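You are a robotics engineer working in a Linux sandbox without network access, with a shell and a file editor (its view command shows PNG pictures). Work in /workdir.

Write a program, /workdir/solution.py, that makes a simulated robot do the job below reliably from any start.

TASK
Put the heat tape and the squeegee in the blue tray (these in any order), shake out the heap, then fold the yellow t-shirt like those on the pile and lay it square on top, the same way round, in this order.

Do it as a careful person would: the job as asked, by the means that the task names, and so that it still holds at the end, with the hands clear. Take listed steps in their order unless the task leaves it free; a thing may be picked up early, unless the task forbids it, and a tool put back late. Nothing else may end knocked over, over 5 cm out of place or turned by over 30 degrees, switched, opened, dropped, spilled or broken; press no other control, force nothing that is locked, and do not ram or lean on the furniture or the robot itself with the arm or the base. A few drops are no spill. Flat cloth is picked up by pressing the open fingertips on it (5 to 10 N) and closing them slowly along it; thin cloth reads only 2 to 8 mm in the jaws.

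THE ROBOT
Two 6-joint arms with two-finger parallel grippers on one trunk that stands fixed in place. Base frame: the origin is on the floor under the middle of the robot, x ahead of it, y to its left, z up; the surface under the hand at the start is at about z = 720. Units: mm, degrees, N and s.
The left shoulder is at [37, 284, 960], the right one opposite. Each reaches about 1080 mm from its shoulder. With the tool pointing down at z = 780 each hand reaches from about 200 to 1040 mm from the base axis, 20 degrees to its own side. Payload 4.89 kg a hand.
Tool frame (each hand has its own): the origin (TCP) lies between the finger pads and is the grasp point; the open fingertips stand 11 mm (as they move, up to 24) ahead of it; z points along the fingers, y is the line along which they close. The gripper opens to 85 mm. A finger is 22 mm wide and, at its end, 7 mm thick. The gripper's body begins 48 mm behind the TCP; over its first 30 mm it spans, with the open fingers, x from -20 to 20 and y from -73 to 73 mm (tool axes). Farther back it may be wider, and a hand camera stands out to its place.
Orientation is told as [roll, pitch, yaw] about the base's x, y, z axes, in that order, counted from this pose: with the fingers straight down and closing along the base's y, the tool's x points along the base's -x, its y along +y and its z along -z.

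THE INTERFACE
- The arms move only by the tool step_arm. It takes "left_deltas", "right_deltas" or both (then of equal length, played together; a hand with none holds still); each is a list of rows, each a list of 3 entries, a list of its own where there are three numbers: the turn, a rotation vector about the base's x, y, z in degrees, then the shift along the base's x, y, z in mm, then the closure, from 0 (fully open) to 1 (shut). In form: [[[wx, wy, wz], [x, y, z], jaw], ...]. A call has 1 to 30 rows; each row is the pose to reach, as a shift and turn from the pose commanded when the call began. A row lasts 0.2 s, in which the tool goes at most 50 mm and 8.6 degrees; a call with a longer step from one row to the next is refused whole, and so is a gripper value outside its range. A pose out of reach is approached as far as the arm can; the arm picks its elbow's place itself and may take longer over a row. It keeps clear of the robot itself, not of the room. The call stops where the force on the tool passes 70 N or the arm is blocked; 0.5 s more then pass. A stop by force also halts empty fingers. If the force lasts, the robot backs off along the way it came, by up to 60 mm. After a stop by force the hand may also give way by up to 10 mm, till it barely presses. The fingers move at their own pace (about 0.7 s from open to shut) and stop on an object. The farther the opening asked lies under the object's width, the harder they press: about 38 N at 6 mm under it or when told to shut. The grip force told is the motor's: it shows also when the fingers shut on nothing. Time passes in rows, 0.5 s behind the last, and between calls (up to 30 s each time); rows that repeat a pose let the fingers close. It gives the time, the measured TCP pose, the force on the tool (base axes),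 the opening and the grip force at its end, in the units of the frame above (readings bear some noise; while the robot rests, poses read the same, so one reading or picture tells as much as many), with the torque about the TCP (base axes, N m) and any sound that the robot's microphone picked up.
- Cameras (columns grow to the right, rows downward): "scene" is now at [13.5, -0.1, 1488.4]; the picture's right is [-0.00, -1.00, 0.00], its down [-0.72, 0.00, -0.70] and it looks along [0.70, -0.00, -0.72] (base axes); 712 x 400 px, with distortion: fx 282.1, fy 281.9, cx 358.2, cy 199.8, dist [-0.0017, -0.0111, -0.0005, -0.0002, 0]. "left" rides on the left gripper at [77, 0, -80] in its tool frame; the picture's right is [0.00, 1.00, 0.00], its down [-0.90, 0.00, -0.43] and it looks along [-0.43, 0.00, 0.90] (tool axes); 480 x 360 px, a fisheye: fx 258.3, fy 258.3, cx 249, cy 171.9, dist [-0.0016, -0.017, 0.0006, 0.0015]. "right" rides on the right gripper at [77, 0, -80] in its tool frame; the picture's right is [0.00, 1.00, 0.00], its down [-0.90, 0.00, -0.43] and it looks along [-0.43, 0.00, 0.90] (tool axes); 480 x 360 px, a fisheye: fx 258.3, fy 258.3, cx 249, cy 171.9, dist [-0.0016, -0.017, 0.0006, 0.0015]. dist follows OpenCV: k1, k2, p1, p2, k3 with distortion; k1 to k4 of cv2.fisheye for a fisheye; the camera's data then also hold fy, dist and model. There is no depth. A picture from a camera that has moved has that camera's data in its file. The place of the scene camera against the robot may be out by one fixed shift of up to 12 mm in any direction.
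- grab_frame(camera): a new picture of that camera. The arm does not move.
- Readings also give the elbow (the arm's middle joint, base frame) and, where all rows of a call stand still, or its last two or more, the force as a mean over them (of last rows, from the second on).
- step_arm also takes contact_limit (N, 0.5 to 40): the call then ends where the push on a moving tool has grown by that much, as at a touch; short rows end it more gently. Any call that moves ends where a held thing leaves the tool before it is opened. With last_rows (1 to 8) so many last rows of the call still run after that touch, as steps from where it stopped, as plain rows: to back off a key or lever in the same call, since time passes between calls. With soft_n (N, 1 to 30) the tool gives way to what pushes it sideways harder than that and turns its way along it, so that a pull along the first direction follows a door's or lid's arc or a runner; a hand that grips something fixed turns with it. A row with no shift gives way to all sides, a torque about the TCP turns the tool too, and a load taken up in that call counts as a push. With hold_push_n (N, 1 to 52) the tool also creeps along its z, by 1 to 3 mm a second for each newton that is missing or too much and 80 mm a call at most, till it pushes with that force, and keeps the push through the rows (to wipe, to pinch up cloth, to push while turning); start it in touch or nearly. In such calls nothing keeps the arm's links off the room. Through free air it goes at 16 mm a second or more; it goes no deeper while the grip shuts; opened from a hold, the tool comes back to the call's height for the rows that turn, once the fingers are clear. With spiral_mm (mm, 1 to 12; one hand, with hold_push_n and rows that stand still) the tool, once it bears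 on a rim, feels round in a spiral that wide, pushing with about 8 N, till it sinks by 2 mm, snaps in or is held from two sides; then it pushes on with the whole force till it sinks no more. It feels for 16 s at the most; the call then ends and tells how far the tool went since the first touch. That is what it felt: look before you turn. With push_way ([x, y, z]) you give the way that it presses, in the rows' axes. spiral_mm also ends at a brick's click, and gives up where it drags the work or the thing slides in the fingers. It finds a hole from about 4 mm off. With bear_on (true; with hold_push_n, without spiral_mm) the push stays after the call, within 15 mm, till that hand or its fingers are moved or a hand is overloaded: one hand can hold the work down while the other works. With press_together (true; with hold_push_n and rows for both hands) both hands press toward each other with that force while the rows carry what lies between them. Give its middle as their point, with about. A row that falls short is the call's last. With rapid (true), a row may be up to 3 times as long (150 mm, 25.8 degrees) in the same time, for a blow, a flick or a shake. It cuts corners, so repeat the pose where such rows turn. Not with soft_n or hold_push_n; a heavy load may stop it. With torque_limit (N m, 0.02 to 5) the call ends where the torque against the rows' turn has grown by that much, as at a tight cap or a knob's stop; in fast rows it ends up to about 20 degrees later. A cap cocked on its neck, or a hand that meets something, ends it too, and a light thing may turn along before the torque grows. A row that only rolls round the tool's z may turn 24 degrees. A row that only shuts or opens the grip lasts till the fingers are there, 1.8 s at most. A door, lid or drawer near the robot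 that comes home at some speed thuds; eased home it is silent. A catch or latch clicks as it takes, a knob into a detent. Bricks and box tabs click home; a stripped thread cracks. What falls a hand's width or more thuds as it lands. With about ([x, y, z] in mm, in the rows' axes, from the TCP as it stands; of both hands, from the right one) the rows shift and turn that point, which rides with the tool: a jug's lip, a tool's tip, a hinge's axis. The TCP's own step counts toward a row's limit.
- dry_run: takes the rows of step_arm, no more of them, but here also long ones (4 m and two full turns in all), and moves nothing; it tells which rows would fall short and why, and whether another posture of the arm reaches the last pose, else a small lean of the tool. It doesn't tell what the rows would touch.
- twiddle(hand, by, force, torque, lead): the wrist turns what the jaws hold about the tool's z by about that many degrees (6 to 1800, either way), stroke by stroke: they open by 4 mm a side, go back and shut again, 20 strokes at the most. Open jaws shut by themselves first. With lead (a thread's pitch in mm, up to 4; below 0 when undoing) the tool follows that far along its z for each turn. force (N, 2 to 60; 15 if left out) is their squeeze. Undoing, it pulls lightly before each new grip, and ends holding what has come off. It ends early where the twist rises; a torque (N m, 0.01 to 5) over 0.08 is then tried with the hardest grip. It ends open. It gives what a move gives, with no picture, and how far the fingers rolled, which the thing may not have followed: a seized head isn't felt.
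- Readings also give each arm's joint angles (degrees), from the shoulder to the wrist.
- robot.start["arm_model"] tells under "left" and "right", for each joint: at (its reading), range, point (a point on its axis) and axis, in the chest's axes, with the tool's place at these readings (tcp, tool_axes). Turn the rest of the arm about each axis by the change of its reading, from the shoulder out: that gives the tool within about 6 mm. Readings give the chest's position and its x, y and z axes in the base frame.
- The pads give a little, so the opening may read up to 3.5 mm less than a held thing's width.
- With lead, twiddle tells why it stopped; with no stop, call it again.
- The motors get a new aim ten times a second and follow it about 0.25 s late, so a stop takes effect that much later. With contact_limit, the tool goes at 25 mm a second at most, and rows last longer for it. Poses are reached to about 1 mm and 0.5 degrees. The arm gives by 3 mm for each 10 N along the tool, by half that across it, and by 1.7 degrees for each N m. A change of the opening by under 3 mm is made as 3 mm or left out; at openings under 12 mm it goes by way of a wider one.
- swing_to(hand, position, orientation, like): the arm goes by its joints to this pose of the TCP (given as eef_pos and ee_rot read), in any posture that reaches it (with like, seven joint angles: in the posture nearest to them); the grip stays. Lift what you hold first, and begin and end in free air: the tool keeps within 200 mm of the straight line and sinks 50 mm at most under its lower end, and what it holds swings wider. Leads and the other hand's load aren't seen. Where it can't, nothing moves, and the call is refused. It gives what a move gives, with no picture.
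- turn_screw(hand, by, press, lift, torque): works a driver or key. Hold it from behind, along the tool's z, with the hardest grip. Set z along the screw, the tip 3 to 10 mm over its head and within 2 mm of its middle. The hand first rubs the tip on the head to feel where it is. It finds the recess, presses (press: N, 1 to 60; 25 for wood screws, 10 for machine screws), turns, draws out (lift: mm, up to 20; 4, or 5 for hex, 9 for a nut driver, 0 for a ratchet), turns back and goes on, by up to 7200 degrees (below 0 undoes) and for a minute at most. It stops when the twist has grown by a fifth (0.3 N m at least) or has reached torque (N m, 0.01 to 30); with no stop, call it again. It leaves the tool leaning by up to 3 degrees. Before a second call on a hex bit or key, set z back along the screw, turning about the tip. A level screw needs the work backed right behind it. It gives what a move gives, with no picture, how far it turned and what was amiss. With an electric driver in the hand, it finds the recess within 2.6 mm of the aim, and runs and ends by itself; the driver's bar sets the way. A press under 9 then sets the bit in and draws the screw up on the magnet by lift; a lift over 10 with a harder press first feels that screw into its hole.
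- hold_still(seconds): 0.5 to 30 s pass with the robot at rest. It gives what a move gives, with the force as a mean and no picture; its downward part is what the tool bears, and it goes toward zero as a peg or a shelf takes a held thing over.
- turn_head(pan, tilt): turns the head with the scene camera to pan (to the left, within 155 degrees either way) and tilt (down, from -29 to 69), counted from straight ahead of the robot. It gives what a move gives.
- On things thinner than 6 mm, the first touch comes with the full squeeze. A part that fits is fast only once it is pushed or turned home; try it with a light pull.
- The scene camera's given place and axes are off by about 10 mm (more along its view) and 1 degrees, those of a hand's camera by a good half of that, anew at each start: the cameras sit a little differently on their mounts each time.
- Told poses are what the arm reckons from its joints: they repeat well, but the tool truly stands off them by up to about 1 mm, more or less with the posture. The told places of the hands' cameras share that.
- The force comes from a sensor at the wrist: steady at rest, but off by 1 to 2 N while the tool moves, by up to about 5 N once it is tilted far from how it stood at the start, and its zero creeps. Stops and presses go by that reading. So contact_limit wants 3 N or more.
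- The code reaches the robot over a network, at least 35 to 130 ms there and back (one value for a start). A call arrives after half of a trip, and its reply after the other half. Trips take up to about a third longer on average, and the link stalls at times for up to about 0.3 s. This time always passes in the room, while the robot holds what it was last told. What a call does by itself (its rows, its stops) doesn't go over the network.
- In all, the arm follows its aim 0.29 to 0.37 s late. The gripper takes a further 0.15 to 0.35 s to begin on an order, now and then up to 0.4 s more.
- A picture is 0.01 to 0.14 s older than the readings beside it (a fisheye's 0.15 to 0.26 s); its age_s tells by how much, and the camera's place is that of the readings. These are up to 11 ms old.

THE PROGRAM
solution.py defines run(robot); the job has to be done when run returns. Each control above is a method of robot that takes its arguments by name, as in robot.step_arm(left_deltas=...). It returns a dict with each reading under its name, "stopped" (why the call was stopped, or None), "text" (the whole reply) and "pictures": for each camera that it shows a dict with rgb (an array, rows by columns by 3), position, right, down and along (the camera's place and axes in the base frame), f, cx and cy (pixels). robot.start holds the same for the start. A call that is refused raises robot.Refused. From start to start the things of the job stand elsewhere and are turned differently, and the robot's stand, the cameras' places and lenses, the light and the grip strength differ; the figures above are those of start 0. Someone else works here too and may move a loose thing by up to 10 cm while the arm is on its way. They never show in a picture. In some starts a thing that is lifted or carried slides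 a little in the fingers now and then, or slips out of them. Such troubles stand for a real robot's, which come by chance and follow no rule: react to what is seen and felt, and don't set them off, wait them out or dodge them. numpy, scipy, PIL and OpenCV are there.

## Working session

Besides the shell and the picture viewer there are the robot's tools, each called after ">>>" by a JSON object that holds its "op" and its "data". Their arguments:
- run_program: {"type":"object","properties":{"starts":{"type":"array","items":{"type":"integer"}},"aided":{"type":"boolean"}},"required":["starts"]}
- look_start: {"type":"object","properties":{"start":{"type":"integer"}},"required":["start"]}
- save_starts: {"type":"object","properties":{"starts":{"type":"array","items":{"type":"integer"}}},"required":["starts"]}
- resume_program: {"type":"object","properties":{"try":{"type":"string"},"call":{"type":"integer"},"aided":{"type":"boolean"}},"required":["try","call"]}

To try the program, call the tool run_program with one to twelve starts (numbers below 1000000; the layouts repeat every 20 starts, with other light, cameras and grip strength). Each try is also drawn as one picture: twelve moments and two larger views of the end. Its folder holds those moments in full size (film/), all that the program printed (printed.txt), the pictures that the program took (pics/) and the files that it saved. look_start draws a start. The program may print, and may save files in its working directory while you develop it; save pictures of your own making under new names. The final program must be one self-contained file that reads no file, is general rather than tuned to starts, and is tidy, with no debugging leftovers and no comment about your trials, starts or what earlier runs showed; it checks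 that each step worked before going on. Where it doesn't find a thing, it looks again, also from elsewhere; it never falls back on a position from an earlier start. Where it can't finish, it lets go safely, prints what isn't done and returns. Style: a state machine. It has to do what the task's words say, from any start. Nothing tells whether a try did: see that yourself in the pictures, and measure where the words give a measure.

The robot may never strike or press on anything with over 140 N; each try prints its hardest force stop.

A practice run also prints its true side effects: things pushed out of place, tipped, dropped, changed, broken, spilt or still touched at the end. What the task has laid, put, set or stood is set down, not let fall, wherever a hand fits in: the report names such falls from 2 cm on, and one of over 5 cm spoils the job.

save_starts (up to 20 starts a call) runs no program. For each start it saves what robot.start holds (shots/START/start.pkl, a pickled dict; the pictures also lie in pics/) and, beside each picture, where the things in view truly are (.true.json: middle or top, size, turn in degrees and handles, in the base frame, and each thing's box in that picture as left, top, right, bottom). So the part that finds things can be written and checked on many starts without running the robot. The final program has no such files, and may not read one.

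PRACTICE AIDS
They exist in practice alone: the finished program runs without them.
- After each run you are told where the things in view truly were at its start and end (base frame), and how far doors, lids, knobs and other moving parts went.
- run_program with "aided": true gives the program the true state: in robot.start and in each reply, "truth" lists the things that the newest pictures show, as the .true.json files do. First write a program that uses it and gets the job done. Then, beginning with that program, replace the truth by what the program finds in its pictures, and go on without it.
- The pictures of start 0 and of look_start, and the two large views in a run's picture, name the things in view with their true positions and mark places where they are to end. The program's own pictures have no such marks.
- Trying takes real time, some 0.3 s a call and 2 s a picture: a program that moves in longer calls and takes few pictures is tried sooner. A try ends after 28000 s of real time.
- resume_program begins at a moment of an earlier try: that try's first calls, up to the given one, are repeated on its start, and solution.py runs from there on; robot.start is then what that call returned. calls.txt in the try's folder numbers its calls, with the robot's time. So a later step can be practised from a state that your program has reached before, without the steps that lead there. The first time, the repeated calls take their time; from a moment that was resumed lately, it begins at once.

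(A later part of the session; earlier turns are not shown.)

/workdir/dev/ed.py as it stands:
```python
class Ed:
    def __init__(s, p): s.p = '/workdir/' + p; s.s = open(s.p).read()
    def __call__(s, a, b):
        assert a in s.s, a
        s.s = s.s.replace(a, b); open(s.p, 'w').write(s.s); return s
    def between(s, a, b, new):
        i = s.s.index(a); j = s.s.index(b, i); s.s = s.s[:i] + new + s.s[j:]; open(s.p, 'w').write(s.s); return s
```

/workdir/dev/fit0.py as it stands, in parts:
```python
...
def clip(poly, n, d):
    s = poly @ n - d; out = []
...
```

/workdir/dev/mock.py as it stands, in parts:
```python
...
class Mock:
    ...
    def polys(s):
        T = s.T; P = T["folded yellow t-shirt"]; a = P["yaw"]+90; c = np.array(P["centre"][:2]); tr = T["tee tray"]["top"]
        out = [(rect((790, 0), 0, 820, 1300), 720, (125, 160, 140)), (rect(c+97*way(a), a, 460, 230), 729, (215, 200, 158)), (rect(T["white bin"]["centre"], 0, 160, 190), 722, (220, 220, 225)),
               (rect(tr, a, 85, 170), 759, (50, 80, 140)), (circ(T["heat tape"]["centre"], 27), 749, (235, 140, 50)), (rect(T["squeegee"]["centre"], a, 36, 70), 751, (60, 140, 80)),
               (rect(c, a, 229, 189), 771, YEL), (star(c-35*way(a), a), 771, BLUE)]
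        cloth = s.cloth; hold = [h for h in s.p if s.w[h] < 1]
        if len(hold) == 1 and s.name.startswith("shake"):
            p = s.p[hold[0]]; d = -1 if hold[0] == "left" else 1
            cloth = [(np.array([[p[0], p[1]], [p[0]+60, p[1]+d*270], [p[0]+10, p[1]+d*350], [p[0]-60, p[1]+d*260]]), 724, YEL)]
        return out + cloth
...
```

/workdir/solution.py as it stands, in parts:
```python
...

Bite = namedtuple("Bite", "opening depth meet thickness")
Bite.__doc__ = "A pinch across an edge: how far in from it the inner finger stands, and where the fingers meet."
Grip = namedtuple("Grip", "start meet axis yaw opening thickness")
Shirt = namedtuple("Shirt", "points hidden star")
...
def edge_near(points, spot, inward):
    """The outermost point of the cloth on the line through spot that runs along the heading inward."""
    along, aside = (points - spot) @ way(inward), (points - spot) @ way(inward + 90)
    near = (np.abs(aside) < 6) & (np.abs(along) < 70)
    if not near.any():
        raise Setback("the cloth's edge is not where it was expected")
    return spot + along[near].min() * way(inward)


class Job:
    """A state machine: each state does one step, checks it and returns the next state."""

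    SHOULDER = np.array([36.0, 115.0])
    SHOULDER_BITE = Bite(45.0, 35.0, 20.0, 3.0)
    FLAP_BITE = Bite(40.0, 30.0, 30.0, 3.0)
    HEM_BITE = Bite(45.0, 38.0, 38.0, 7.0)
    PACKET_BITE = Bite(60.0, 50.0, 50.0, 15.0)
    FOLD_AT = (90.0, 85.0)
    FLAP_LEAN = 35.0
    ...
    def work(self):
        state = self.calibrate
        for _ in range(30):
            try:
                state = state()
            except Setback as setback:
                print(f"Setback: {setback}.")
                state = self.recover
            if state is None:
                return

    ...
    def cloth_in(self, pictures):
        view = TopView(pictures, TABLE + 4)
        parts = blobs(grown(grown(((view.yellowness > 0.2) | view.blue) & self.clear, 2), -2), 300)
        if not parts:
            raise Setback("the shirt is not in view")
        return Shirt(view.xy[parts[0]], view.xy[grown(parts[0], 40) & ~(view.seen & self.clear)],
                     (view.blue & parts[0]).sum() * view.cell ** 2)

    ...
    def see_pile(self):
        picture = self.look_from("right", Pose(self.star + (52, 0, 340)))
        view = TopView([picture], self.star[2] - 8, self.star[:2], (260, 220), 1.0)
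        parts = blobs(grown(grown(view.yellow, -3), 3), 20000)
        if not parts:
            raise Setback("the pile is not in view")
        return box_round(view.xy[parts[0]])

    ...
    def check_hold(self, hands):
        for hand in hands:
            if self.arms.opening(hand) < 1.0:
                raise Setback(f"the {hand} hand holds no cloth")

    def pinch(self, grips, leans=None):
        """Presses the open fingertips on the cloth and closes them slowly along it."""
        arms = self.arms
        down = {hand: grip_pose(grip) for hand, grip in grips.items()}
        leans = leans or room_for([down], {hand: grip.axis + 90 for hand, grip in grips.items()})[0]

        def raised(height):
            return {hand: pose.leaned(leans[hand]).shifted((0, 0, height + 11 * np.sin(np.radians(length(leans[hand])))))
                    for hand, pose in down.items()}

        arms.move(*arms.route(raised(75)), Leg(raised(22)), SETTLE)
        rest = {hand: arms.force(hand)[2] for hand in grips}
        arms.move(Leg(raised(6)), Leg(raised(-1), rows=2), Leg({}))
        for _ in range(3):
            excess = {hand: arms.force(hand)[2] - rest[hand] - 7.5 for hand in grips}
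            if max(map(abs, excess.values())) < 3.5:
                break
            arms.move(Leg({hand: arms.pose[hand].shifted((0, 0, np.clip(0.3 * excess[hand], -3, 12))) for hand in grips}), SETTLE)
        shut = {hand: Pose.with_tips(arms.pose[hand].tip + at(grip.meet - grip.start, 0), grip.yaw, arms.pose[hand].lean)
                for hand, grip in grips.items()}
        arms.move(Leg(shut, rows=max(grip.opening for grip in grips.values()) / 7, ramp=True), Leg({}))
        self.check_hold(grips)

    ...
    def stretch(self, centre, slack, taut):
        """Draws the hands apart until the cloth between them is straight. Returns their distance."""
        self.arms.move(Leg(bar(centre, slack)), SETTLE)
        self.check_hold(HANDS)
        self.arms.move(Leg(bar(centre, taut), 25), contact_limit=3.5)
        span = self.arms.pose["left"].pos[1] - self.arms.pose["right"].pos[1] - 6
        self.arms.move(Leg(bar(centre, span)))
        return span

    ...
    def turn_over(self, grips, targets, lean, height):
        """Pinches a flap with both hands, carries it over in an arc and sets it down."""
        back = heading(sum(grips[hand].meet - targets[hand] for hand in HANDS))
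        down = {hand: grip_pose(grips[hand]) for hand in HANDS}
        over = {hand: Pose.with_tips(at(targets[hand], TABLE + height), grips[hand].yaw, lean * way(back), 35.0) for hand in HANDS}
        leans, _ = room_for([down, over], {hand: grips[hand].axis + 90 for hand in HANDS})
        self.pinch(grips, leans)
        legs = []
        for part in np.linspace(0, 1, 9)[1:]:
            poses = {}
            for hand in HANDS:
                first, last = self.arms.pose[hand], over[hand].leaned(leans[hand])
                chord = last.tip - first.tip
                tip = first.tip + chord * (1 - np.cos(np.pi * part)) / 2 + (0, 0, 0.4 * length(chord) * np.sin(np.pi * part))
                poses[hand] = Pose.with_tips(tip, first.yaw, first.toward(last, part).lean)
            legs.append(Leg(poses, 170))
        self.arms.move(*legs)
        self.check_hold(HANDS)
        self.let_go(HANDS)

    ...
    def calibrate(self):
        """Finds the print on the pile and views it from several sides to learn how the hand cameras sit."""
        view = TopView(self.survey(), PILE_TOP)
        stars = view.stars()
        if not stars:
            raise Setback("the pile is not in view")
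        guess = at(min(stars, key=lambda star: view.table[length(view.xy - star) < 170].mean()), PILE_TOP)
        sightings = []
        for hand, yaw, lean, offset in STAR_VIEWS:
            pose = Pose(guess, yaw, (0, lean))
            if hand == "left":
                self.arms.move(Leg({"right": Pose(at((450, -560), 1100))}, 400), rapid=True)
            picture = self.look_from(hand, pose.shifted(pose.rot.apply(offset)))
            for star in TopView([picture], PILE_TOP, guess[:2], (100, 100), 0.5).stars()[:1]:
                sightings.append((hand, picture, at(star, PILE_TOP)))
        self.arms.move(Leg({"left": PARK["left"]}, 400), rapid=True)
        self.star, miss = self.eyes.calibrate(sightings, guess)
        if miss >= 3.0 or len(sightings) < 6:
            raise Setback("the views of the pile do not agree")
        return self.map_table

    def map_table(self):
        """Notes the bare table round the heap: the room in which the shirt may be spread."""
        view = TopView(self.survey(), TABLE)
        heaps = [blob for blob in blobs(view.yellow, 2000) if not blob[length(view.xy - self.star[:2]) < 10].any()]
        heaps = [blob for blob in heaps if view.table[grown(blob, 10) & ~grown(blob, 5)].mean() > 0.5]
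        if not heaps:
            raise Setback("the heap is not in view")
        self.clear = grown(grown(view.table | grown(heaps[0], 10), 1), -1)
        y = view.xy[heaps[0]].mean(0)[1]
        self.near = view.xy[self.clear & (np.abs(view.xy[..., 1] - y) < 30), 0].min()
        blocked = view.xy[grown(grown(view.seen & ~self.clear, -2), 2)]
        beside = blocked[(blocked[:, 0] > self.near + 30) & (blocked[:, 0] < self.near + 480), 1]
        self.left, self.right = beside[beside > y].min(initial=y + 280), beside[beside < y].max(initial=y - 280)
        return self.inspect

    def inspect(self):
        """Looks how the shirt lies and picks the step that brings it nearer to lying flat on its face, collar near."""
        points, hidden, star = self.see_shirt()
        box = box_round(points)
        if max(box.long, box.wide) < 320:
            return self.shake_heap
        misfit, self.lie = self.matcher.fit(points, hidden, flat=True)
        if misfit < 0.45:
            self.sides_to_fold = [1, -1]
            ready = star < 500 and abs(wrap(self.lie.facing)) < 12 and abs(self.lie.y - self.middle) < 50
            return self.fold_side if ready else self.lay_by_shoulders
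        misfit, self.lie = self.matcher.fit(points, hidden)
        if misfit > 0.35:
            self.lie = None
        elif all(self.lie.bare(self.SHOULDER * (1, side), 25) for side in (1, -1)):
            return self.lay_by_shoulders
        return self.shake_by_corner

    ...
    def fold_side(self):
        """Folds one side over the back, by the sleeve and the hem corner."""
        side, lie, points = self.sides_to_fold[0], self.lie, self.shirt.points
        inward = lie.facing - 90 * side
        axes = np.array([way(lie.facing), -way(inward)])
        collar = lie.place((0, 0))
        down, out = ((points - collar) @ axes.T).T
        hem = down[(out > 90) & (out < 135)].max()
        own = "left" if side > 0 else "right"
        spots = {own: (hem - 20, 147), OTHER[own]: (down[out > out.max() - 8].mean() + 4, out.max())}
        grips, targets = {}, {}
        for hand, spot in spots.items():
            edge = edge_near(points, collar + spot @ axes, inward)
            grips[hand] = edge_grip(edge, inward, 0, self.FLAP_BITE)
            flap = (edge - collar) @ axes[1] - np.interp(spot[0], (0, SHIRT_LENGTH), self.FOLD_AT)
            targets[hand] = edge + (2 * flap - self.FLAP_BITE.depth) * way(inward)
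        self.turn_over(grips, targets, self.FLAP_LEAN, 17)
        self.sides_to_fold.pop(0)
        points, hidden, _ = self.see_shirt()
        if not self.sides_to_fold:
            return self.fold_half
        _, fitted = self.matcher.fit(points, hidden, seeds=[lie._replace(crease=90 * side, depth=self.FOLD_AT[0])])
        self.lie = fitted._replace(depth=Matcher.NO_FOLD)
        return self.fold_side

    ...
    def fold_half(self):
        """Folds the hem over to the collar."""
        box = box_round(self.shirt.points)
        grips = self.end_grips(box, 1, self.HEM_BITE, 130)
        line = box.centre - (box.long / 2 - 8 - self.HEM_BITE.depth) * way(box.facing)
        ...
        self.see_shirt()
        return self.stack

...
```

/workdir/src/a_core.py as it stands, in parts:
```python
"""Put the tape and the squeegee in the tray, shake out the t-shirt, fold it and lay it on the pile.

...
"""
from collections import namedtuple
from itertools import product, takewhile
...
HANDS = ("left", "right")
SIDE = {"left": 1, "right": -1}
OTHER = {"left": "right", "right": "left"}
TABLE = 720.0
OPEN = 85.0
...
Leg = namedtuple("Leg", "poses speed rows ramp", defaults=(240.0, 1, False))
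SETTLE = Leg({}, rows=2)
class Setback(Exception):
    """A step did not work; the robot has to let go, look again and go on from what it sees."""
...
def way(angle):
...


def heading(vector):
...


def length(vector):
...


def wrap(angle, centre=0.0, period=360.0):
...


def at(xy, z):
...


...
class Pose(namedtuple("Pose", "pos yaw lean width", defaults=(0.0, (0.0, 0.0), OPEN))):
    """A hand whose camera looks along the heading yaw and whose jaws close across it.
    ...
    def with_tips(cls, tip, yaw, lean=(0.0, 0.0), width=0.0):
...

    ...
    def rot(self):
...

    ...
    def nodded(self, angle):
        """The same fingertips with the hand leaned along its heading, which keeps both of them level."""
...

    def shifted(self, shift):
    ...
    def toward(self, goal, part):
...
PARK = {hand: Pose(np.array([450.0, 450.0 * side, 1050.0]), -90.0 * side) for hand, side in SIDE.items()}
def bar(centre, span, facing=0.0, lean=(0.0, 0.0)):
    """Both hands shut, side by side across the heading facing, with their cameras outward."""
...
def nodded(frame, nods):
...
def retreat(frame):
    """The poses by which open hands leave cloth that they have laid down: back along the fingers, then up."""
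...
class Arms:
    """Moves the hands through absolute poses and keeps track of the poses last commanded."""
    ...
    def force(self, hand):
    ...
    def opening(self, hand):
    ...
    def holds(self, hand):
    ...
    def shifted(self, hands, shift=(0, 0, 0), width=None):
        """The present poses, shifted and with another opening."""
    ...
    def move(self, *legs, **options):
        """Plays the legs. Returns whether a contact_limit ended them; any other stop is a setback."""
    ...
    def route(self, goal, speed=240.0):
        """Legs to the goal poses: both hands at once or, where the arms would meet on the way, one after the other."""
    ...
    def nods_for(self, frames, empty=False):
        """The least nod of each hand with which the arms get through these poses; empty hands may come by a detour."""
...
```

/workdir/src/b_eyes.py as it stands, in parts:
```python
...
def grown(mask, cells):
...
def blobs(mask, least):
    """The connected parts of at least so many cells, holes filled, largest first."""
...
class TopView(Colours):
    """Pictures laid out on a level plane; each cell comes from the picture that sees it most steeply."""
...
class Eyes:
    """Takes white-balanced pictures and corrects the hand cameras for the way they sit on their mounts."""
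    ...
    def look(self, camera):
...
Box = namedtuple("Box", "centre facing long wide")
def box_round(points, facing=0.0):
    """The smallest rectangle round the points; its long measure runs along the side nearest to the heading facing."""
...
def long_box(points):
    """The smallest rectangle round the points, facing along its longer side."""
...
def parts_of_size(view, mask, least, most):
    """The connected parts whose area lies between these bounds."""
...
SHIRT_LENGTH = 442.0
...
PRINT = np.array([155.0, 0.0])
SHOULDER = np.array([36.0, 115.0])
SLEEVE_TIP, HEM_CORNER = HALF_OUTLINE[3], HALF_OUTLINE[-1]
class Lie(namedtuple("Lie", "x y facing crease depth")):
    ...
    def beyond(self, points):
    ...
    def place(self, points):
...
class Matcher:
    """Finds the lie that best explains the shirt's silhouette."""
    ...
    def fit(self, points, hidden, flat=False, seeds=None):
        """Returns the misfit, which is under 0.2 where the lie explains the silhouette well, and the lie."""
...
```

```bash
cd /workdir && python3 - <<'E'
import sys; sys.path.insert(0,'dev')
from ed import Ed
b=Ed('src/b_eyes.py')
b('''    def stars(self):''','''    def on_table(self):
        """Blanks what lies beyond the table's edges."""
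        cells = [np.argwhere(part)[:, ::-1] for part in blobs(grown(self.table, -2), 4000 / self.cell ** 2)]
        if cells:
            top = cv2.fillConvexPoly(np.zeros(self.seen.shape, np.uint8), cv2.convexHull(np.int32(np.vstack(cells))), 1)
            super().__init__(self.rgb * top[..., None])
        return self

    def stars(self):''')
b.between('def parts_of_size','def find_squeegee','''def parts_of_size(view, mask, least, most):
    """The connected parts, without their thin offshoots, whose area lies between these bounds."""
    mask = grown(grown(mask, -1.5 / view.cell), 1.5 / view.cell)
    return [part for part in blobs(mask, least / view.cell ** 2) if part.sum() * view.cell ** 2 < most]


def find_tray(view):
    parts = parts_of_size(view, grown(grown(view.blue, 3 / view.cell), -3 / view.cell), 6000, 25000)
    return long_box(cv2.convexHull(view.xy[parts[0]].astype(np.float32))[:, 0]) if parts else None


def find_tape(view):
    parts = [part for part in parts_of_size(view, view.orange, 900, 5500) if (view.redness[part] > 0.24).mean() > 0.25]
    return long_box(view.xy[max(parts, key=lambda part: (view.redness[part] > 0.24).sum())]) if parts else None


''')
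b('''parts_of_size(view, grown(grown(view.green, -1.5 / view.cell), 1.5 / view.cell), 300, 2500)''','''parts_of_size(view, view.green, 300, 2500)''')
b('''long_box(cv2.convexHull(view.xy[parts[0]].astype(np.float32))[:, 0])''','''long_box(view.xy[parts[0]])''')
E
cat > src/c_job.py <<'E'
# ---------------------------------------------------------------- the job

BOARD, TRAY_RIM, PILE_TOP = 729.0, 759.0, 771.0
TIME_ALLOWED = 1500.0
STAR_VIEWS = (("right", 0, 0, (30, 180, 350)), ("right", 0, 0, (30, -200, 350)), ("right", 160, 0, (30, 0, 130)),
              ("right", 90, 20, (30, 0, 130)), ("right", 90, -25, (30, 0, 130)), ("right", 0, 0, (30, 0, 100)),
              ("left", 0, -30, (30, 100, 380)), ("left", 0, -35, (30, 0, 130)))

Thing = namedtuple("Thing", "name find z reach width slot")
Thing.__doc__ = "How a thing is found, how high and how far from its middle it shows, its width in the jaws and its place in the tray."
TRAY = Thing("tray", find_tray, TRAY_RIM - 2, 130.0, None, None)
TAPE = Thing("heat tape", find_tape, 740.0, 60.0, 54.0, 33.0)
SQUEEGEE = Thing("squeegee", find_squeegee, 745.0, 70.0, 36.0, -38.0)

Bite = namedtuple("Bite", "opening depth meet thickness")
Bite.__doc__ = "A pinch across an edge: how far in from it the inner finger stands, and where the fingers meet."
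Grip = namedtuple("Grip", "start meet axis yaw opening thickness")
Shirt = namedtuple("Shirt", "points hidden print_up")


def edge_grip(edge, inward, yaw, bite):
    return Grip(edge + (bite.depth - bite.opening / 2) * way(inward), edge + bite.meet * way(inward), inward,
                wrap(inward - 90, yaw, 180), bite.opening, bite.thickness)


def corner_grip(hand, points, corner):
    inward = heading(points[length(points - corner) < 45].mean(0) - corner)
    spot = corner + 20 * way(inward)
    return Grip(spot, spot, inward + 90, wrap(inward, -90 * SIDE[hand], 180), 45.0, 0.0)


def grip_pose(grip, surface):
    slope = np.degrees(np.arctan2(grip.thickness, grip.opening))
    return Pose.with_tips(at(grip.start, surface + grip.thickness / 2), grip.yaw, slope * way(grip.axis), grip.opening)


def edge_near(points, spot, inward):
    """The outermost point of the cloth on the line through spot that runs along the heading inward."""
    along, aside = (points - spot) @ way(inward), (points - spot) @ way(inward + 90)
    near = (np.abs(aside) < 6) & (np.abs(along) < 70)
    if not near.any():
        raise Setback("the cloth's edge is not where it was expected")
    return spot + along[near].min() * way(inward)


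def offset_in(box, points):
    """Where points lie from the middle of a box, along it and to its left."""
    return (points - box.centre) @ np.array([way(box.facing), way(box.facing + 90)]).T


def lay_frames(end, span, drop, facing, surface, surplus, lean):
    """The poses by which two hands lay down cloth that hangs drop below them, drawing it against the heading facing."""
    path = ((drop + surplus, drop + 25), (drop + surplus - 20, drop - 15), (drop + surplus / 3 - 40, drop - 40), (60, 45), (0, 18))
    return [bar(at(end + to_go * way(facing), surface + height), span, facing, lean * way(facing)) for to_go, height in path]


class Job:
    """A state machine: each state does one step, checks it and returns the next state."""

    SHOULDER_BITE = Bite(45.0, 35.0, 20.0, 3.0)
    FLAP_BITE = Bite(34.0, 25.0, 25.0, 3.0)
    HEM_BITE = Bite(45.0, 36.0, 18.0, 7.0)
    PACKET_BITE = Bite(60.0, 48.0, 22.0, 15.0)
    FOLD_AT = (84.0, 86.0)

    def __init__(self, robot):
        self.arms, self.eyes, self.matcher = Arms(robot), Eyes(robot), Matcher()
        self.to_do = ["stowing the heat tape and the squeegee", "folding the t-shirt and laying it on the pile"]
        self.resume = self.calibrate
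        self.setbacks = self.stow_tries = 0
        self.star = self.pile = self.clear = self.middle = self.near = None
        self.shirt = self.lie = self.spine = self.holder = None
        self.sides_to_fold = []

    def work(self):
        state = self.calibrate
        while state and self.arms.reading["time_s"] < TIME_ALLOWED and self.setbacks < 8:
            try:
                state = state()
            except Setback as setback:
                print(f"Setback: {setback}.")
                self.setbacks += 1
                state = self.recover
        self.stand_clear()
        print("Not done: " + "; ".join(self.to_do) + "." if self.to_do else "Done.")

    # ------------------------------------------------------------ looking

    def look_from(self, hand, pose):
        self.arms.move(Leg({hand: pose}, 400), SETTLE, rapid=True)
        return self.eyes.look(hand)

    def survey(self, y=0.0):
        near, far = Pose(at((535, y), 1095)), Pose(at((730, y), 1050), 0, (10, 0))
        self.arms.move(*self.arms.route({"left": PARK["left"], "right": far}, 400), SETTLE, rapid=True)
        return [self.eyes.look("right"), self.look_from("right", near)]

    def locate(self, thing):
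        """Finds a thing from high up, if need be from several places, and measures it from close by."""
        for y in self.star[1] + np.array([0, 200, -150, 400]):
            box = thing.find(TopView(self.survey(y), thing.z, (730, y), (400, 400), 1.5).on_table())
            for _ in range(3 if box else 0):
                picture = self.look_from("right", Pose(at(box.centre + (30, 0), 890)))
                guess, box = box, thing.find(TopView([picture], thing.z, box.centre, (thing.reach,) * 2, 0.5))
                if not box:
                    break
                if length(box.centre - guess.centre) < 15:
                    return box
        raise Setback(f"the {thing.name} is not in view")

    def cloth_in(self, pictures):
        view = TopView(pictures, TABLE + 4)
        parts = blobs(grown(grown(((view.yellowness > 0.2) | view.blue) & self.clear, 2), -2), 300)
        if not parts:
            return None
        return Shirt(view.xy[parts[0]], view.xy[grown(parts[0], 40) & ~(view.seen & self.clear)],
                     (view.blue & grown(parts[0], -3)).sum() * view.cell ** 2 > 100)

    def see_shirt(self):
        for aside in (-30, -200, 150):
            self.shirt = self.cloth_in(self.survey(self.middle + aside))
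            if self.shirt:
                return self.shirt
        raise Setback("the shirt is not in view")

    def see_pile(self, z):
        """The box round the pile and the view of it, measured at the height z."""
        for _ in range(3):
            view = TopView([self.look_from("right", Pose(self.star + (52, 0, 340)))], z, self.star[:2], (280, 260), 1.0)
            parts = blobs(grown(grown(view.yellow, -3), 3), 15000)
            if not parts:
                break
            box = box_round(view.xy[parts[0]])
            shift = box.centre - 48 * way(box.facing) - self.star[:2]
            self.star = self.star + at(shift, 0)
            if length(shift) < 30:
                return box, view.xy[parts[0]], view.stars()
        raise Setback("the pile is not in view")

    # ------------------------------------------------------------ handling rigid things

    def touch_down(self, z):
        """Lowers the right hand gently until it touches something or its fingertips are at z. Returns their height."""
        arms = self.arms
        arms.move(Leg(arms.shifted(["right"], (0, 0, z - arms.pose["right"].tip[2])), 25), contact_limit=4.0)
        return arms.pose["right"].tip[2]

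    def pick(self, thing, spot, yaw, opening):
        arms = self.arms
        arms.move(Leg({"right": Pose.with_tips(at(spot, TRAY_RIM + 12), yaw, width=opening)}), SETTLE)
        floor = self.touch_down(TABLE - 4)
        if floor > BOARD + 10:
            raise Setback(f"something is in the way of the fingers at the {thing.name}")
        grip = Pose.with_tips(at(spot, floor + 5), yaw, width=thing.width)
        arms.move(Leg({"right": grip._replace(width=opening)}), Leg({"right": grip._replace(width=thing.width - 9)}, rows=5))
        self.check_grasp(thing)

    def check_grasp(self, thing):
        if not -6 < self.arms.opening("right") - thing.width < 6:
            raise Setback(f"the {thing.name} is not between the fingers")

    def carry(self, thing, spot, yaw):
        """Takes the held thing to spot, just above the tray's rim, and lowers it. Returns whether it came to stand low."""
        arms = self.arms
        up = arms.pose["right"].shifted((0, 0, TRAY_RIM + 15 - arms.pose["right"].tip[2]))
        arms.move(Leg({"right": up}, 100), Leg({"right": up._replace(pos=at(spot, up.pos[2]), yaw=yaw)}, 100), SETTLE)
        self.check_grasp(thing)
        return self.touch_down(TABLE - 4) < TRAY_RIM - 9

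    def release(self, opening):
        arms = self.arms
        arms.move(Leg(arms.shifted(["right"], (0, 0, 0.5), opening), rows=3), SETTLE, Leg(arms.shifted(["right"], (0, 0, 70), opening), 120))

    # ------------------------------------------------------------ handling cloth

    def check_hold(self, hands):
        for hand in hands:
            if not self.arms.holds(hand):
                raise Setback(f"the {hand} hand holds no cloth")

    def pinch(self, grips, then=(), surface=TABLE):
        """Presses the open fingertips on the cloth and closes them slowly along it.

        The hands nod so that they can also go through the poses then. Returns these poses with the same nods.
        """
        arms = self.arms

        def raised(height):
            return {hand: grip_pose(grip, surface + height) for hand, grip in grips.items()}

        def pressed(height):
            return {hand: pose.shifted((0, 0, 11 * np.sin(np.radians(abs(nods[hand])))))
                    for hand, pose in nodded(raised(height), nods).items()}

        nods = arms.nods_for([raised(75), raised(0), *then], empty=True)
        arms.move(*arms.route(pressed(75)), Leg(pressed(22)), SETTLE)
        rest = {hand: arms.force(hand)[2] for hand in grips}
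        arms.move(Leg(pressed(6)), Leg(pressed(-1), rows=2), Leg({}))
        for _ in range(3):
            excess = {hand: arms.force(hand)[2] - rest[hand] - 7.5 for hand in grips}
            if max(map(abs, excess.values())) < 3.5:
                break
            arms.move(Leg({hand: arms.pose[hand].shifted((0, 0, np.clip(0.3 * excess[hand], -3, 12))) for hand in grips}), SETTLE)
        shut = {hand: Pose.with_tips(arms.pose[hand].tip + at(grip.meet - grip.start, 0), grip.yaw, arms.pose[hand].lean)
                for hand, grip in grips.items()}
        arms.move(Leg(shut, rows=max(grip.opening for grip in grips.values()) / 7, ramp=True), Leg({}))
        self.check_hold(grips)
        return [nodded(frame, nods) for frame in then]

    def let_go(self, hands):
        opened = self.arms.shifted(hands, width=35.0)
        back, up = retreat(opened)
        self.arms.move(Leg(opened), SETTLE, Leg(back, 150), Leg(up))

    def shake(self, hands):
        high, low = self.arms.shifted(hands), self.arms.shifted(hands, (0, 0, -130))
        self.arms.move(*[Leg(low, 700), Leg({}), Leg(high, 700), Leg({})] * 2, rapid=True)
        self.check_hold(hands)

    def trail(self, holder, shake):
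        """Lets the shirt hang from one hand and then draws it out over the table toward that hand's side."""
        arms, side, free = self.arms, SIDE[holder], OTHER[holder]

        def both(holder_y, holder_z, free_y):
            return {holder: Pose.with_tips(at((500, self.middle + side * holder_y), holder_z), -90 * side, (0, -10 * side)),
                    free: Pose(at((500, self.middle + side * free_y), 1000), 90 * side)}

        top = both(-180, 1215, -500)
        halfway = arms.pose[holder].toward(top[holder], 0.5)
        arms.move(Leg({holder: halfway._replace(pos=at(halfway.pos, 1160)), free: top[free]}), Leg(top))
        self.check_hold([holder])
        if shake:
            self.shake([holder])
        arms.move(Leg(both(260, 880, -50), 220), SETTLE)
        self.check_hold([holder])

    def take_tail(self, holder):
        """Pinches the end of the trailing shirt with the free hand."""
        arms, side, free = self.arms, SIDE[holder], OTHER[holder]
        tail = self.cloth_in([self.eyes.look(free)])
        tail = tail or self.cloth_in([self.look_from(free, arms.pose[free].nodded(20).shifted((0, 50 * side, 0)))])
        if not tail:
            raise Setback("the end of the shirt is not in view")
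        self.pinch({free: corner_grip(free, tail.points, tail.points[np.argmin(side * tail.points[:, 1])])})

    def stretch(self, centre, slack, taut):
        """Draws the hands apart until the cloth between them is straight. Returns their distance."""
        self.arms.move(Leg(bar(centre, slack)), SETTLE)
        self.check_hold(HANDS)
        self.arms.move(Leg(bar(centre, taut), 25), contact_limit=3.5)
        span = self.arms.pose["left"].pos[1] - self.arms.pose["right"].pos[1] - 6
        self.arms.move(Leg(bar(centre, span)))
        return span

    def lay(self, frames):
        nods = self.arms.nods_for(frames + retreat(frames[-1]))
        first, *rest = (nodded(frame, nods) for frame in frames)
        self.arms.move(Leg(first), SETTLE, *(Leg(frame, 180) for frame in rest))
        self.check_hold(HANDS)
        self.let_go(HANDS)
        self.setbacks = 0

    def turn_over(self, grips, targets, height):
        """Pinches a flap with both hands, carries it over in an arc and sets it down."""
        back = way(heading(sum(grips[hand].meet - targets[hand] for hand in HANDS)))
        arc = []
        for part in np.linspace(0, 1, 9)[1:]:
            arc.append({})
            for hand, grip in grips.items():
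                chord = at(targets[hand] - grip.meet, height)
                tip = at(grip.meet, TABLE + 0.38 * length(chord) * np.sin(np.pi * part)) + chord * (1 - np.cos(np.pi * part)) / 2
                arc[-1][hand] = Pose.with_tips(tip, grip.yaw, 35 * part * back)
        arc = self.pinch(grips, arc + retreat(arc[-1]))[:len(arc)]
        self.arms.move(*(Leg(frame, 170) for frame in arc))
        self.check_hold(HANDS)
        self.let_go(HANDS)

    def stand_clear(self):
        """Sets down what the hands still hold and parks them, as far as that can be done."""
        arms = self.arms
        holders = [hand for hand in HANDS if arms.holds(hand) and arms.pose[hand].tip[2] > TABLE + 60]
        steps = [lambda: arms.move(Leg({hand: bar(at((560, self.middle), TABLE + 50), 220)[hand] for hand in holders}, 150))] * bool(holders)
        steps += [lambda: arms.move(Leg(arms.shifted(HANDS, width=OPEN), rows=3))]
        steps += [lambda hand=hand: arms.move(Leg(arms.shifted([hand], (0, 0, 80)))) for hand in HANDS if arms.pose[hand].pos[2] < 880 or hand in holders]
        steps += [lambda hand=hand: arms.move(*arms.route({hand: PARK[hand]})) for hand in HANDS * 2]
        for step in steps:
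            with suppress(Setback):
                step()

    # ------------------------------------------------------------ states: preparing and stowing

    def calibrate(self):
        """Finds the print on the pile and views it from several sides to learn how the hand cameras sit."""
        view = TopView(self.survey(-120.0 * (self.setbacks % 4)), PILE_TOP)
        stars = view.stars()
        if not stars:
            raise Setback("the pile is not in view")
        guess = at(min(stars, key=lambda star: view.table[length(view.xy - star) < 170].mean()), PILE_TOP)
        sightings = []
        for hand, yaw, lean, offset in STAR_VIEWS:
            pose = Pose(guess, yaw, (0, lean))
            if hand == "left":
                self.arms.move(Leg({"right": Pose(at((450, -560), 1100))}, 400), rapid=True)
            picture = self.look_from(hand, pose.shifted(pose.rot.apply(offset)))
            for star in TopView([picture], PILE_TOP, guess[:2], (100, 100), 0.5).stars()[:1]:
                sightings.append((hand, picture, at(star, PILE_TOP)))
        self.arms.move(Leg({"left": PARK["left"]}, 400), rapid=True)
        if len(sightings) < 6:
            raise Setback("the pile's print is not in view from all sides")
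        self.star, miss = self.eyes.calibrate(sightings, guess)
        if miss >= 3.0:
            raise Setback("the views of the pile do not agree")
        self.resume, self.setbacks = self.stow, 0
        return self.stow

    def stow(self):
        """Looks what is in the tray, and puts in the next thing that is not."""
        tray = self.locate(TRAY)
        taken = None
        for thing in (TAPE, SQUEEGEE):
            box = self.locate(thing)
            along, aside = offset_in(tray, box.centre)
            inside = abs(along) < (tray.long - thing.width) / 2 + 4 and abs(aside) < (tray.wide - thing.width) / 2 + 4
            if inside and (thing is SQUEEGEE or abs(along) > 20 or self.stow_tries > 3):
                taken = along
                continue
            self.stow_tries += 1
            slot = thing.slot if taken is None else -np.sign(taken) * abs(thing.slot)
            if thing is TAPE:
                last = wrap(tray.facing - 90, 0, 180)
                first = last + (0 if inside else (0, 45, -45)[self.setbacks % 3])
            else:
                first, last = wrap(box.facing, 90, 180), wrap(tray.facing, 90, 180)
            self.pick(thing, box.centre, first, thing.width + 20)
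            fits = self.carry(thing, tray.centre + slot * way(wrap(tray.facing, 90, 180)), last)
            if not fits:
                self.carry(thing, box.centre, first)
            self.release(thing.width + 10)
            if not fits:
                raise Setback(f"the {thing.name} did not go down into the tray")
            return self.stow
        self.to_do.pop(0)
        self.resume, self.setbacks = self.map_table, 0
        return self.map_table

    def map_table(self):
        """Notes the bare table round the heap: the room in which the shirt may be spread."""
        view = TopView(self.survey(120.0 * (self.setbacks % 3)), TABLE)
        heaps = [blob for blob in blobs(view.yellow, 2000) if not blob[length(view.xy - self.star[:2]) < 10].any()]
        heaps = [blob for blob in heaps if view.table[grown(blob, 10) & ~grown(blob, 5)].mean() > 0.5]
        if not heaps:
            raise Setback("the heap is not in view")
        self.clear = grown(grown(view.table | grown(heaps[0], 10), 1), -1)
        y = view.xy[heaps[0]].mean(0)[1]
        self.near = view.xy[self.clear & (np.abs(view.xy[..., 1] - y) < 30), 0].min()
        blocked = view.xy[grown(grown(view.seen & ~self.clear, -2), 2)]
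        beside = blocked[(blocked[:, 0] > self.near + 30) & (blocked[:, 0] < self.near + 480), 1]
        self.middle = beside[beside < y].max(initial=y - 380) + 278
        self.resume, self.setbacks = self.inspect, 0
        return self.inspect

    # ------------------------------------------------------------ states: spreading the shirt

    def inspect(self):
        """Looks how the shirt lies and picks the step that brings it nearer to lying flat on its face, collar near."""
        points, hidden, print_up = self.see_shirt()
        box = box_round(points)
        if max(box.long, box.wide) < 320 or self.setbacks > 2:
            return self.shake_heap
        misfit, self.lie = self.matcher.fit(points, hidden, flat=True)
        if misfit < 0.45 and not print_up and abs(wrap(self.lie.facing)) < 12 and abs(self.lie.y - self.middle) < 50:
            self.sides_to_fold = [1, -1]
            return self.fold_side
        if misfit >= 0.45:
            misfit, self.lie = self.matcher.fit(points, hidden)
            if misfit > 0.35:
                self.lie = None
                return self.shake_by_corner
        left, right = (self.lie.place(self.for_hand(hand, SHOULDER)) for hand in HANDS)
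        bare = all(self.lie.bare(self.for_hand(hand, SHOULDER), 22) for hand in HANDS)
        if bare and abs(wrap(heading(left - right) - 90)) < 95 and self.setbacks < 2:
            return self.lay_by_shoulders
        return self.shake_by_corner

    def for_hand(self, hand, point):
        """That point of the shirt, or its mirror image, which this hand must hold for the print to face the robot."""
        flipped = self.shirt.print_up != (self.lie.beyond(PRINT) > 0)
        return point * (1, -SIDE[hand] if flipped else SIDE[hand])

    def shake_heap(self):
        """Pinches the top of the heap, shakes it out and passes it by its end to the other hand."""
        arms, points = self.arms, self.shirt.points
        spot = points[length(points - points.mean(0)).argmin()]
        arms.move(Leg({"right": Pose(at(spot, 860), 45.0, width=45.0)}))
        for height in (58, 40):
            arms.move(Leg({"right": Pose(at(spot, TABLE + height), 45.0, width=45.0)}, 150))
            arms.move(Leg(arms.shifted(["right"], width=0.0)))
            if arms.opening("right") > 2.0:
                break
            arms.move(Leg(arms.shifted(["right"], width=45.0)))
        else:
            self.pinch({"right": Grip(spot, spot, 135.0, 45.0, 45.0, 0.0)})
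        self.trail("right", shake=True)
        self.take_tail("right")
        arms.move(Leg(bar(at((500, self.middle), 1080), 200)))
        self.check_hold(["left"])
        arms.move(Leg(arms.shifted(["right"], width=60.0)), SETTLE)
        self.holder = "left"
        return self.lay_by_ends

    def shake_by_corner(self):
        """Takes a corner that sticks out: a sleeve or else a corner of the hem, if the shirt's lie is known."""
        points = self.shirt.points
        hull = cv2.approxPolyDP(cv2.convexHull(points.astype(np.float32)), 12, True)[:, 0].astype(float)
        known = [(hand, self.lie.place(self.for_hand(hand, point))) for point in (SLEEVE_TIP, HEM_CORNER) for hand in HANDS
                 if self.lie and self.lie.bare(self.for_hand(hand, point), 18)]
        if known:
            self.holder, spot = known[0]
            corner = points[length(points - (spot + 0.3 * (spot - points.mean(0)))).argmin()]
        else:
            ends = hull[list(np.unravel_index(cdist(hull, hull).argmax(), (len(hull),) * 2))]
            corner = hull[np.abs((hull - ends[0]) @ way(heading(ends[1] - ends[0]) + 90)).argmax()]
            self.holder = "left" if corner[1] > self.middle else "right"
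        self.pinch({self.holder: corner_grip(self.holder, points, corner)})
        return self.lay_by_ends

    def lay_by_ends(self):
        """Takes the end opposite the held one, shakes the shirt between them and lays it down."""
        self.trail(self.holder, shake=False)
        self.take_tail(self.holder)
        chord = length(self.arms.pose["left"].tip - self.arms.pose["right"].tip)
        span = self.stretch(at((520, self.middle), 1170), max(chord - 20, 200), 535)
        self.shake(HANDS)
        self.lay(lay_frames(np.array([self.near + 90, self.middle - 225 + span / 2]), span, 300, 0, TABLE, 90, 15))
        return self.inspect

    def lay_by_shoulders(self):
        """Holds the shirt up by its shoulders, shakes it and lays it out with its collar near."""
        spots = {hand: self.for_hand(hand, SHOULDER) for hand in HANDS}
        inward = heading(self.lie.place(spots["left"] + (10, 0)) - self.lie.place(spots["left"]))
        edges = {hand: edge_near(self.shirt.points, self.lie.place(spot), inward) for hand, spot in spots.items()}
        facing, span = wrap(heading(edges["left"] - edges["right"]) - 90), length(edges["left"] - edges["right"])
        held = SHOULDER[0] + self.SHOULDER_BITE.depth
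        drop = SHIRT_LENGTH - held
        lifted = bar(at(sum(edges.values()) / 2 + 90 * way(inward), TABLE + 200), span, facing)
        lifted, = self.pinch({hand: edge_grip(edge, inward, facing - 90 * SIDE[hand], self.SHOULDER_BITE)
                              for hand, edge in edges.items()}, [lifted])
        self.arms.move(Leg(lifted), Leg(bar(at((620, self.middle), TABLE + drop + 70), span)))
        self.shake(HANDS)
        self.lay(self.shoulder_frames(np.array([self.near + 45 + held, self.middle]), span, drop))
        return self.inspect

    def shoulder_frames(self, end, span, drop):
        return lay_frames(end, span, drop, 0, TABLE, 90, 35)

    # ------------------------------------------------------------ states: folding and stacking

    def find_spine(self):
        """The line from the middle of the collar to that of the hem, as a box round the flat shirt's body."""
        points = self.shirt.points
        down = points @ way(self.lie.facing)
        collar, hem = points[down < down.min() + 30].mean(0), points[(down > down.max() - 70) & (down < down.max() - 25)].mean(0)
        facing = heading(hem - collar)
        down = (points - collar) @ way(facing)
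        return Box(collar + (down.min() + down.max()) / 2 * way(facing), facing, np.ptp(down), None)

    def fold_side(self):
        """Folds one side over the back, by the sleeve and the hem corner."""
        if len(self.sides_to_fold) == 2:
            self.spine = self.find_spine()
        side, spine, points = self.sides_to_fold.pop(0), self.spine, self.shirt.points
        inward = spine.facing - 90 * side
        down, out = (offset_in(spine, points) * (1, side)).T
        hem = down[(out > 90) & (out < 135)].max()
        sleeve = (out > out[down < 20].max() - 8) & (down < 20)
        own = "left" if side > 0 else "right"
        grips, targets = {}, {}
        for hand, (d, u) in {own: (hem - 20, 147), OTHER[own]: (down[sleeve].mean() + 4, out[sleeve].max())}.items():
            edge = edge_near(points, spine.centre + d * way(spine.facing) - u * way(inward), inward)
            grips[hand] = edge_grip(edge, inward, 0, self.FLAP_BITE)
            flap = side * offset_in(spine, edge)[1] - np.interp(d, (-spine.long / 2, spine.long / 2), self.FOLD_AT)
            targets[hand] = edge + (2 * flap - self.FLAP_BITE.depth) * way(inward)
        self.turn_over(grips, targets, 17)
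        down, out = (offset_in(spine, self.see_shirt().points) * (1, side)).T
        if not 75 < out.max() < 112:
            raise Setback(f"the folded side reaches {out.max():.0f} mm from the middle")
        return self.fold_side if self.sides_to_fold else self.fold_half

    def end_grips(self, box, bite, span):
        """Grips on the far edge of a folded shape."""
        inward = box.facing + 180
        spots = {hand: box.centre + box.long / 2 * way(box.facing) + side * span / 2 * way(box.facing + 90) for hand, side in SIDE.items()}
        return {hand: edge_grip(edge_near(self.shirt.points, spot, inward), inward, box.facing - 90 * SIDE[hand], bite)
                for hand, spot in spots.items()}

    def fold_half(self):
        """Folds the hem over to the collar."""
        box = box_round(self.shirt.points)
        line = box.centre - (box.long / 2 - 8 - self.HEM_BITE.depth) * way(box.facing)
        self.turn_over(self.end_grips(box, self.HEM_BITE, 130),
                       {hand: line + side * 65 * way(box.facing + 90) for hand, side in SIDE.items()}, 26)
        box = box_round(self.see_shirt().points)
        if not (200 < box.long < 250 and 165 < box.wide < 215):
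            raise Setback(f"the folded shirt measures {box.long:.0f} by {box.wide:.0f} mm")
        return self.stack

    def stack(self):
        """Lifts the folded shirt by its fold and lays it on the pile, which turns its print up."""
        self.pile, _, _ = self.see_pile(self.star[2] - 8)
        box, bite, pile = box_round(self.shirt.points), self.PACKET_BITE, self.pile
        drop = box.long - bite.depth
        centre = box.centre + 20 * way(box.facing)
        lifts = self.pinch(self.end_grips(box, bite, 125), [bar(at(centre, z), 125, box.facing) for z in (TABLE + drop, PILE_TOP + drop + 35)])
        self.arms.move(*(Leg(frame, 150) for frame in lifts))
        self.check_hold(HANDS)
        end = pile.centre - (box.long / 2 - bite.depth + 10) * way(pile.facing)
        self.lay(lay_frames(end, 125, drop, pile.facing, PILE_TOP, 40, 35))
        return self.check_stack

    def check_stack(self):
        """Measures the pile with the shirt on it."""
        self.arms.move(*self.arms.route({"left": PARK["left"]}))
        box, points, stars = self.see_pile(PILE_TOP + 8)
        self.to_do.clear()

    def recover(self):
        """Goes on with a shirt that still hangs from a hand; else lets go and starts again from what can be seen."""
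        arms = self.arms
        holders = [hand for hand in HANDS if arms.holds(hand) and arms.pose[hand].tip[2] > TABLE + 130]
        if holders and self.setbacks < 3:
            self.holder = holders[0]
            arms.move(Leg(arms.shifted([OTHER[self.holder]], width=60.0)), SETTLE)
            return self.lay_by_ends
        self.stand_clear()
        return self.resume


def run(robot):
    Job(robot).work()
E
sed -i 's/^from collections import namedtuple/from collections import namedtuple\nfrom contextlib import suppress/' src/a_core.py
sed -n 14,50p dev/mock.py; sed -n 66,130p dev/mock.py
```

```text
class Mock:
    Refused = Refused
    def __init__(s, sid, G, script):
        s.start = pickle.load(open(f"/workdir/shots/{sid}/start.pkl", "rb")); s.G = G; s.script = script
        s.T = things(sid); s.start["truth"] = list(s.T.values())
        s.p = {h: np.array(s.start[h+"_eef_pos"]) for h in ("left", "right")}
        s.r = {h: Rot.identity() for h in s.p}; s.w = {h: 85.0 for h in s.p}; s.t = 0.0; s.n = 0
        s.cloth = [(circ(s.T["yellow t-shirt"]["centre"], 105), 724, YEL)]; s.name = ""; s.front = True; s.held = None; s.top = []
    def show(s, lie, up):
        s.cloth = [(p, 724, YEL) for p in lie.parts()] + [(star(lie.place((151, 0)), 0), 724, BLUE)]*up
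    def stage(s, name, job):
        Lie = s.G["Lie"]; last, s.name = s.name, name; s.job = job
        if name == "inspect" and last in ("shake_heap", "shake_by_corner", "lay_by_shoulders", "lay_by_hem"):
            k = s.script.pop(0) if s.script else "flat"; m = job.middle
            if k == "SH": s.show(Lie(530, m+20, 129, 51, 94), 1); s.front = True
            if k == "SHw": s.show(Lie(530, m+20, 129, 51, 94), 0); s.front = False
            if k == "SH2": s.show(Lie(530, m+20, -129, -51, 94), 1); s.front = True
            if k == "CH": s.show(Lie(500, m+20, 72, 108, 63), 0)
            if k == "mess": s.cloth = [(np.array([[450, -160], [450, 280], [600, 250], [540, 100], [640, 20], [600, -60]]), 724, YEL)]
            if k == "Y": s.show(Lie(640, job.right+240, 90, 0, 400), 0); s.front = True
            if k == "flat": s.show(Lie(job.near+245, m+5, 2, 0, 400), 0)
        if name == "fold_side":
            lie = job.lie
            if len(job.sides_to_fold) == 2: s.after = [(p, 724, YEL) for p in lie._replace(crease=90*job.sides_to_fold[0], depth=90).parts()]
            else: s.after = [(rect(lie.place((221, 0)), lie.facing, 442, 184), 724, YEL)]
        elif name == "fold_half": s.after = [(rect(job.lie.place((110, 0)), job.lie.facing, 220, 184), 724, YEL)]
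        elif name == "stack": s.after = []
        else: s.after = None
    def polys(s):
        T = s.T; P = T["folded yellow t-shirt"]; a = P["yaw"]+90; c = np.array(P["centre"][:2]); tr = T["tee tray"]["top"]
        out = [(rect((790, 0), 0, 820, 1300), 720, (125, 160, 140)), (rect(c+97*way(a), a, 460, 230), 729, (215, 200, 158)), (rect(T["white bin"]["centre"], 0, 160, 190), 722, (220, 220, 225)),
               (rect(tr, a, 85, 170), 759, (50, 80, 140)), (circ(T["heat tape"]["centre"], 27), 749, (235, 140, 50)), (rect(T["squeegee"]["centre"], a, 36, 70), 751, (60, 140, 80)),
               (rect(c, a, 229, 189), 771, YEL), (star(c-35*way(a), a), 771, BLUE)]
        cloth = s.cloth; hold = [h for h in s.p if s.w[h] < 1]
        if len(hold) == 1 and s.name.startswith("shake"):
            p = s.p[hold[0]]; d = -1 if hold[0] == "left" else 1
            cloth = [(np.array([[p[0], p[1]], [p[0]+60, p[1]+d*270], [p[0]+10, p[1]+d*350], [p[0]-60, p[1]+d*260]]), 724, YEL)]
    def reply(s):
        d = {k: v for k, v in s.start.items() if k not in ("pictures", "arm_model")}
        d["pictures"] = {}; d["time_s"] = s.t; s.n += 1; d["stopped"] = None
        for h in s.p:
            d[h+"_eef_pos"] = s.p[h].round(1).tolist(); d[h+"_ee_rot"] = s.r[h].as_euler("xyz", degrees=True).tolist(); d[h+"_gripper_width"] = round(max(s.w[h], 4.0), 1)
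            d[h+"_force"] = [0, 0, 7.0*(s.p[h][2] < 756)]
        return d
    def step_arm(s, left_deltas=None, right_deltas=None, rapid=False, **kw):
        k = 3 if rapid else 1
        assert not (left_deltas and right_deltas) or len(left_deltas) == len(right_deltas)
        for h, rows in (("left", left_deltas), ("right", right_deltas)):
            if not rows: continue
            assert 1 <= len(rows) <= 30
            lp, lr = np.zeros(3), Rot.identity()
            for rv, dp, j in rows:
                r = Rot.from_rotvec(rv, degrees=True); step = (r*lr.inv()).as_rotvec(degrees=True)
                assert 0 <= j <= 1 and np.linalg.norm(np.array(dp)-lp) <= 50.01*k and np.linalg.norm(step) <= 8.61*k, (h, rv, dp, lp)
                assert np.linalg.norm(rv) < 178, "turn near half a circle"
                lp, lr = np.array(dp), r
            if s.w[h] < 1 and j < 1 and s.after is not None: s.cloth = s.after
            s.p[h] = s.p[h] + lp; s.r[h] = lr*s.r[h]; s.w[h] = 85*(1-j); n = len(rows)
        s.t += 0.2*n + 0.6
        return s.reply()
    def grab_frame(s, camera): s.n += 1; return {"pictures": {camera: s.render(camera)}}
    def turn_head(s, pan, tilt): return s.reply()
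    def hold_still(s, seconds): s.t += seconds; return s.reply()
if __name__ == "__main__":
    os.makedirs("/workdir/tmp/mock", exist_ok=True); os.chdir("/workdir/tmp/mock")
    for arg in sys.argv[1:]:
        sid, *script = arg.split(","); G = runpy.run_path("/workdir/solution.py")
        m = Mock(int(sid), G, script or ["SH"]); G["run"](m); print("start", sid, "ok", round(m.t), "s", m.n, "calls")
        os.system("grep -v '^#' log.txt | grep -v grips | cut -c1-170 | grep -E '%s'" % os.environ.get("G", "."))
```

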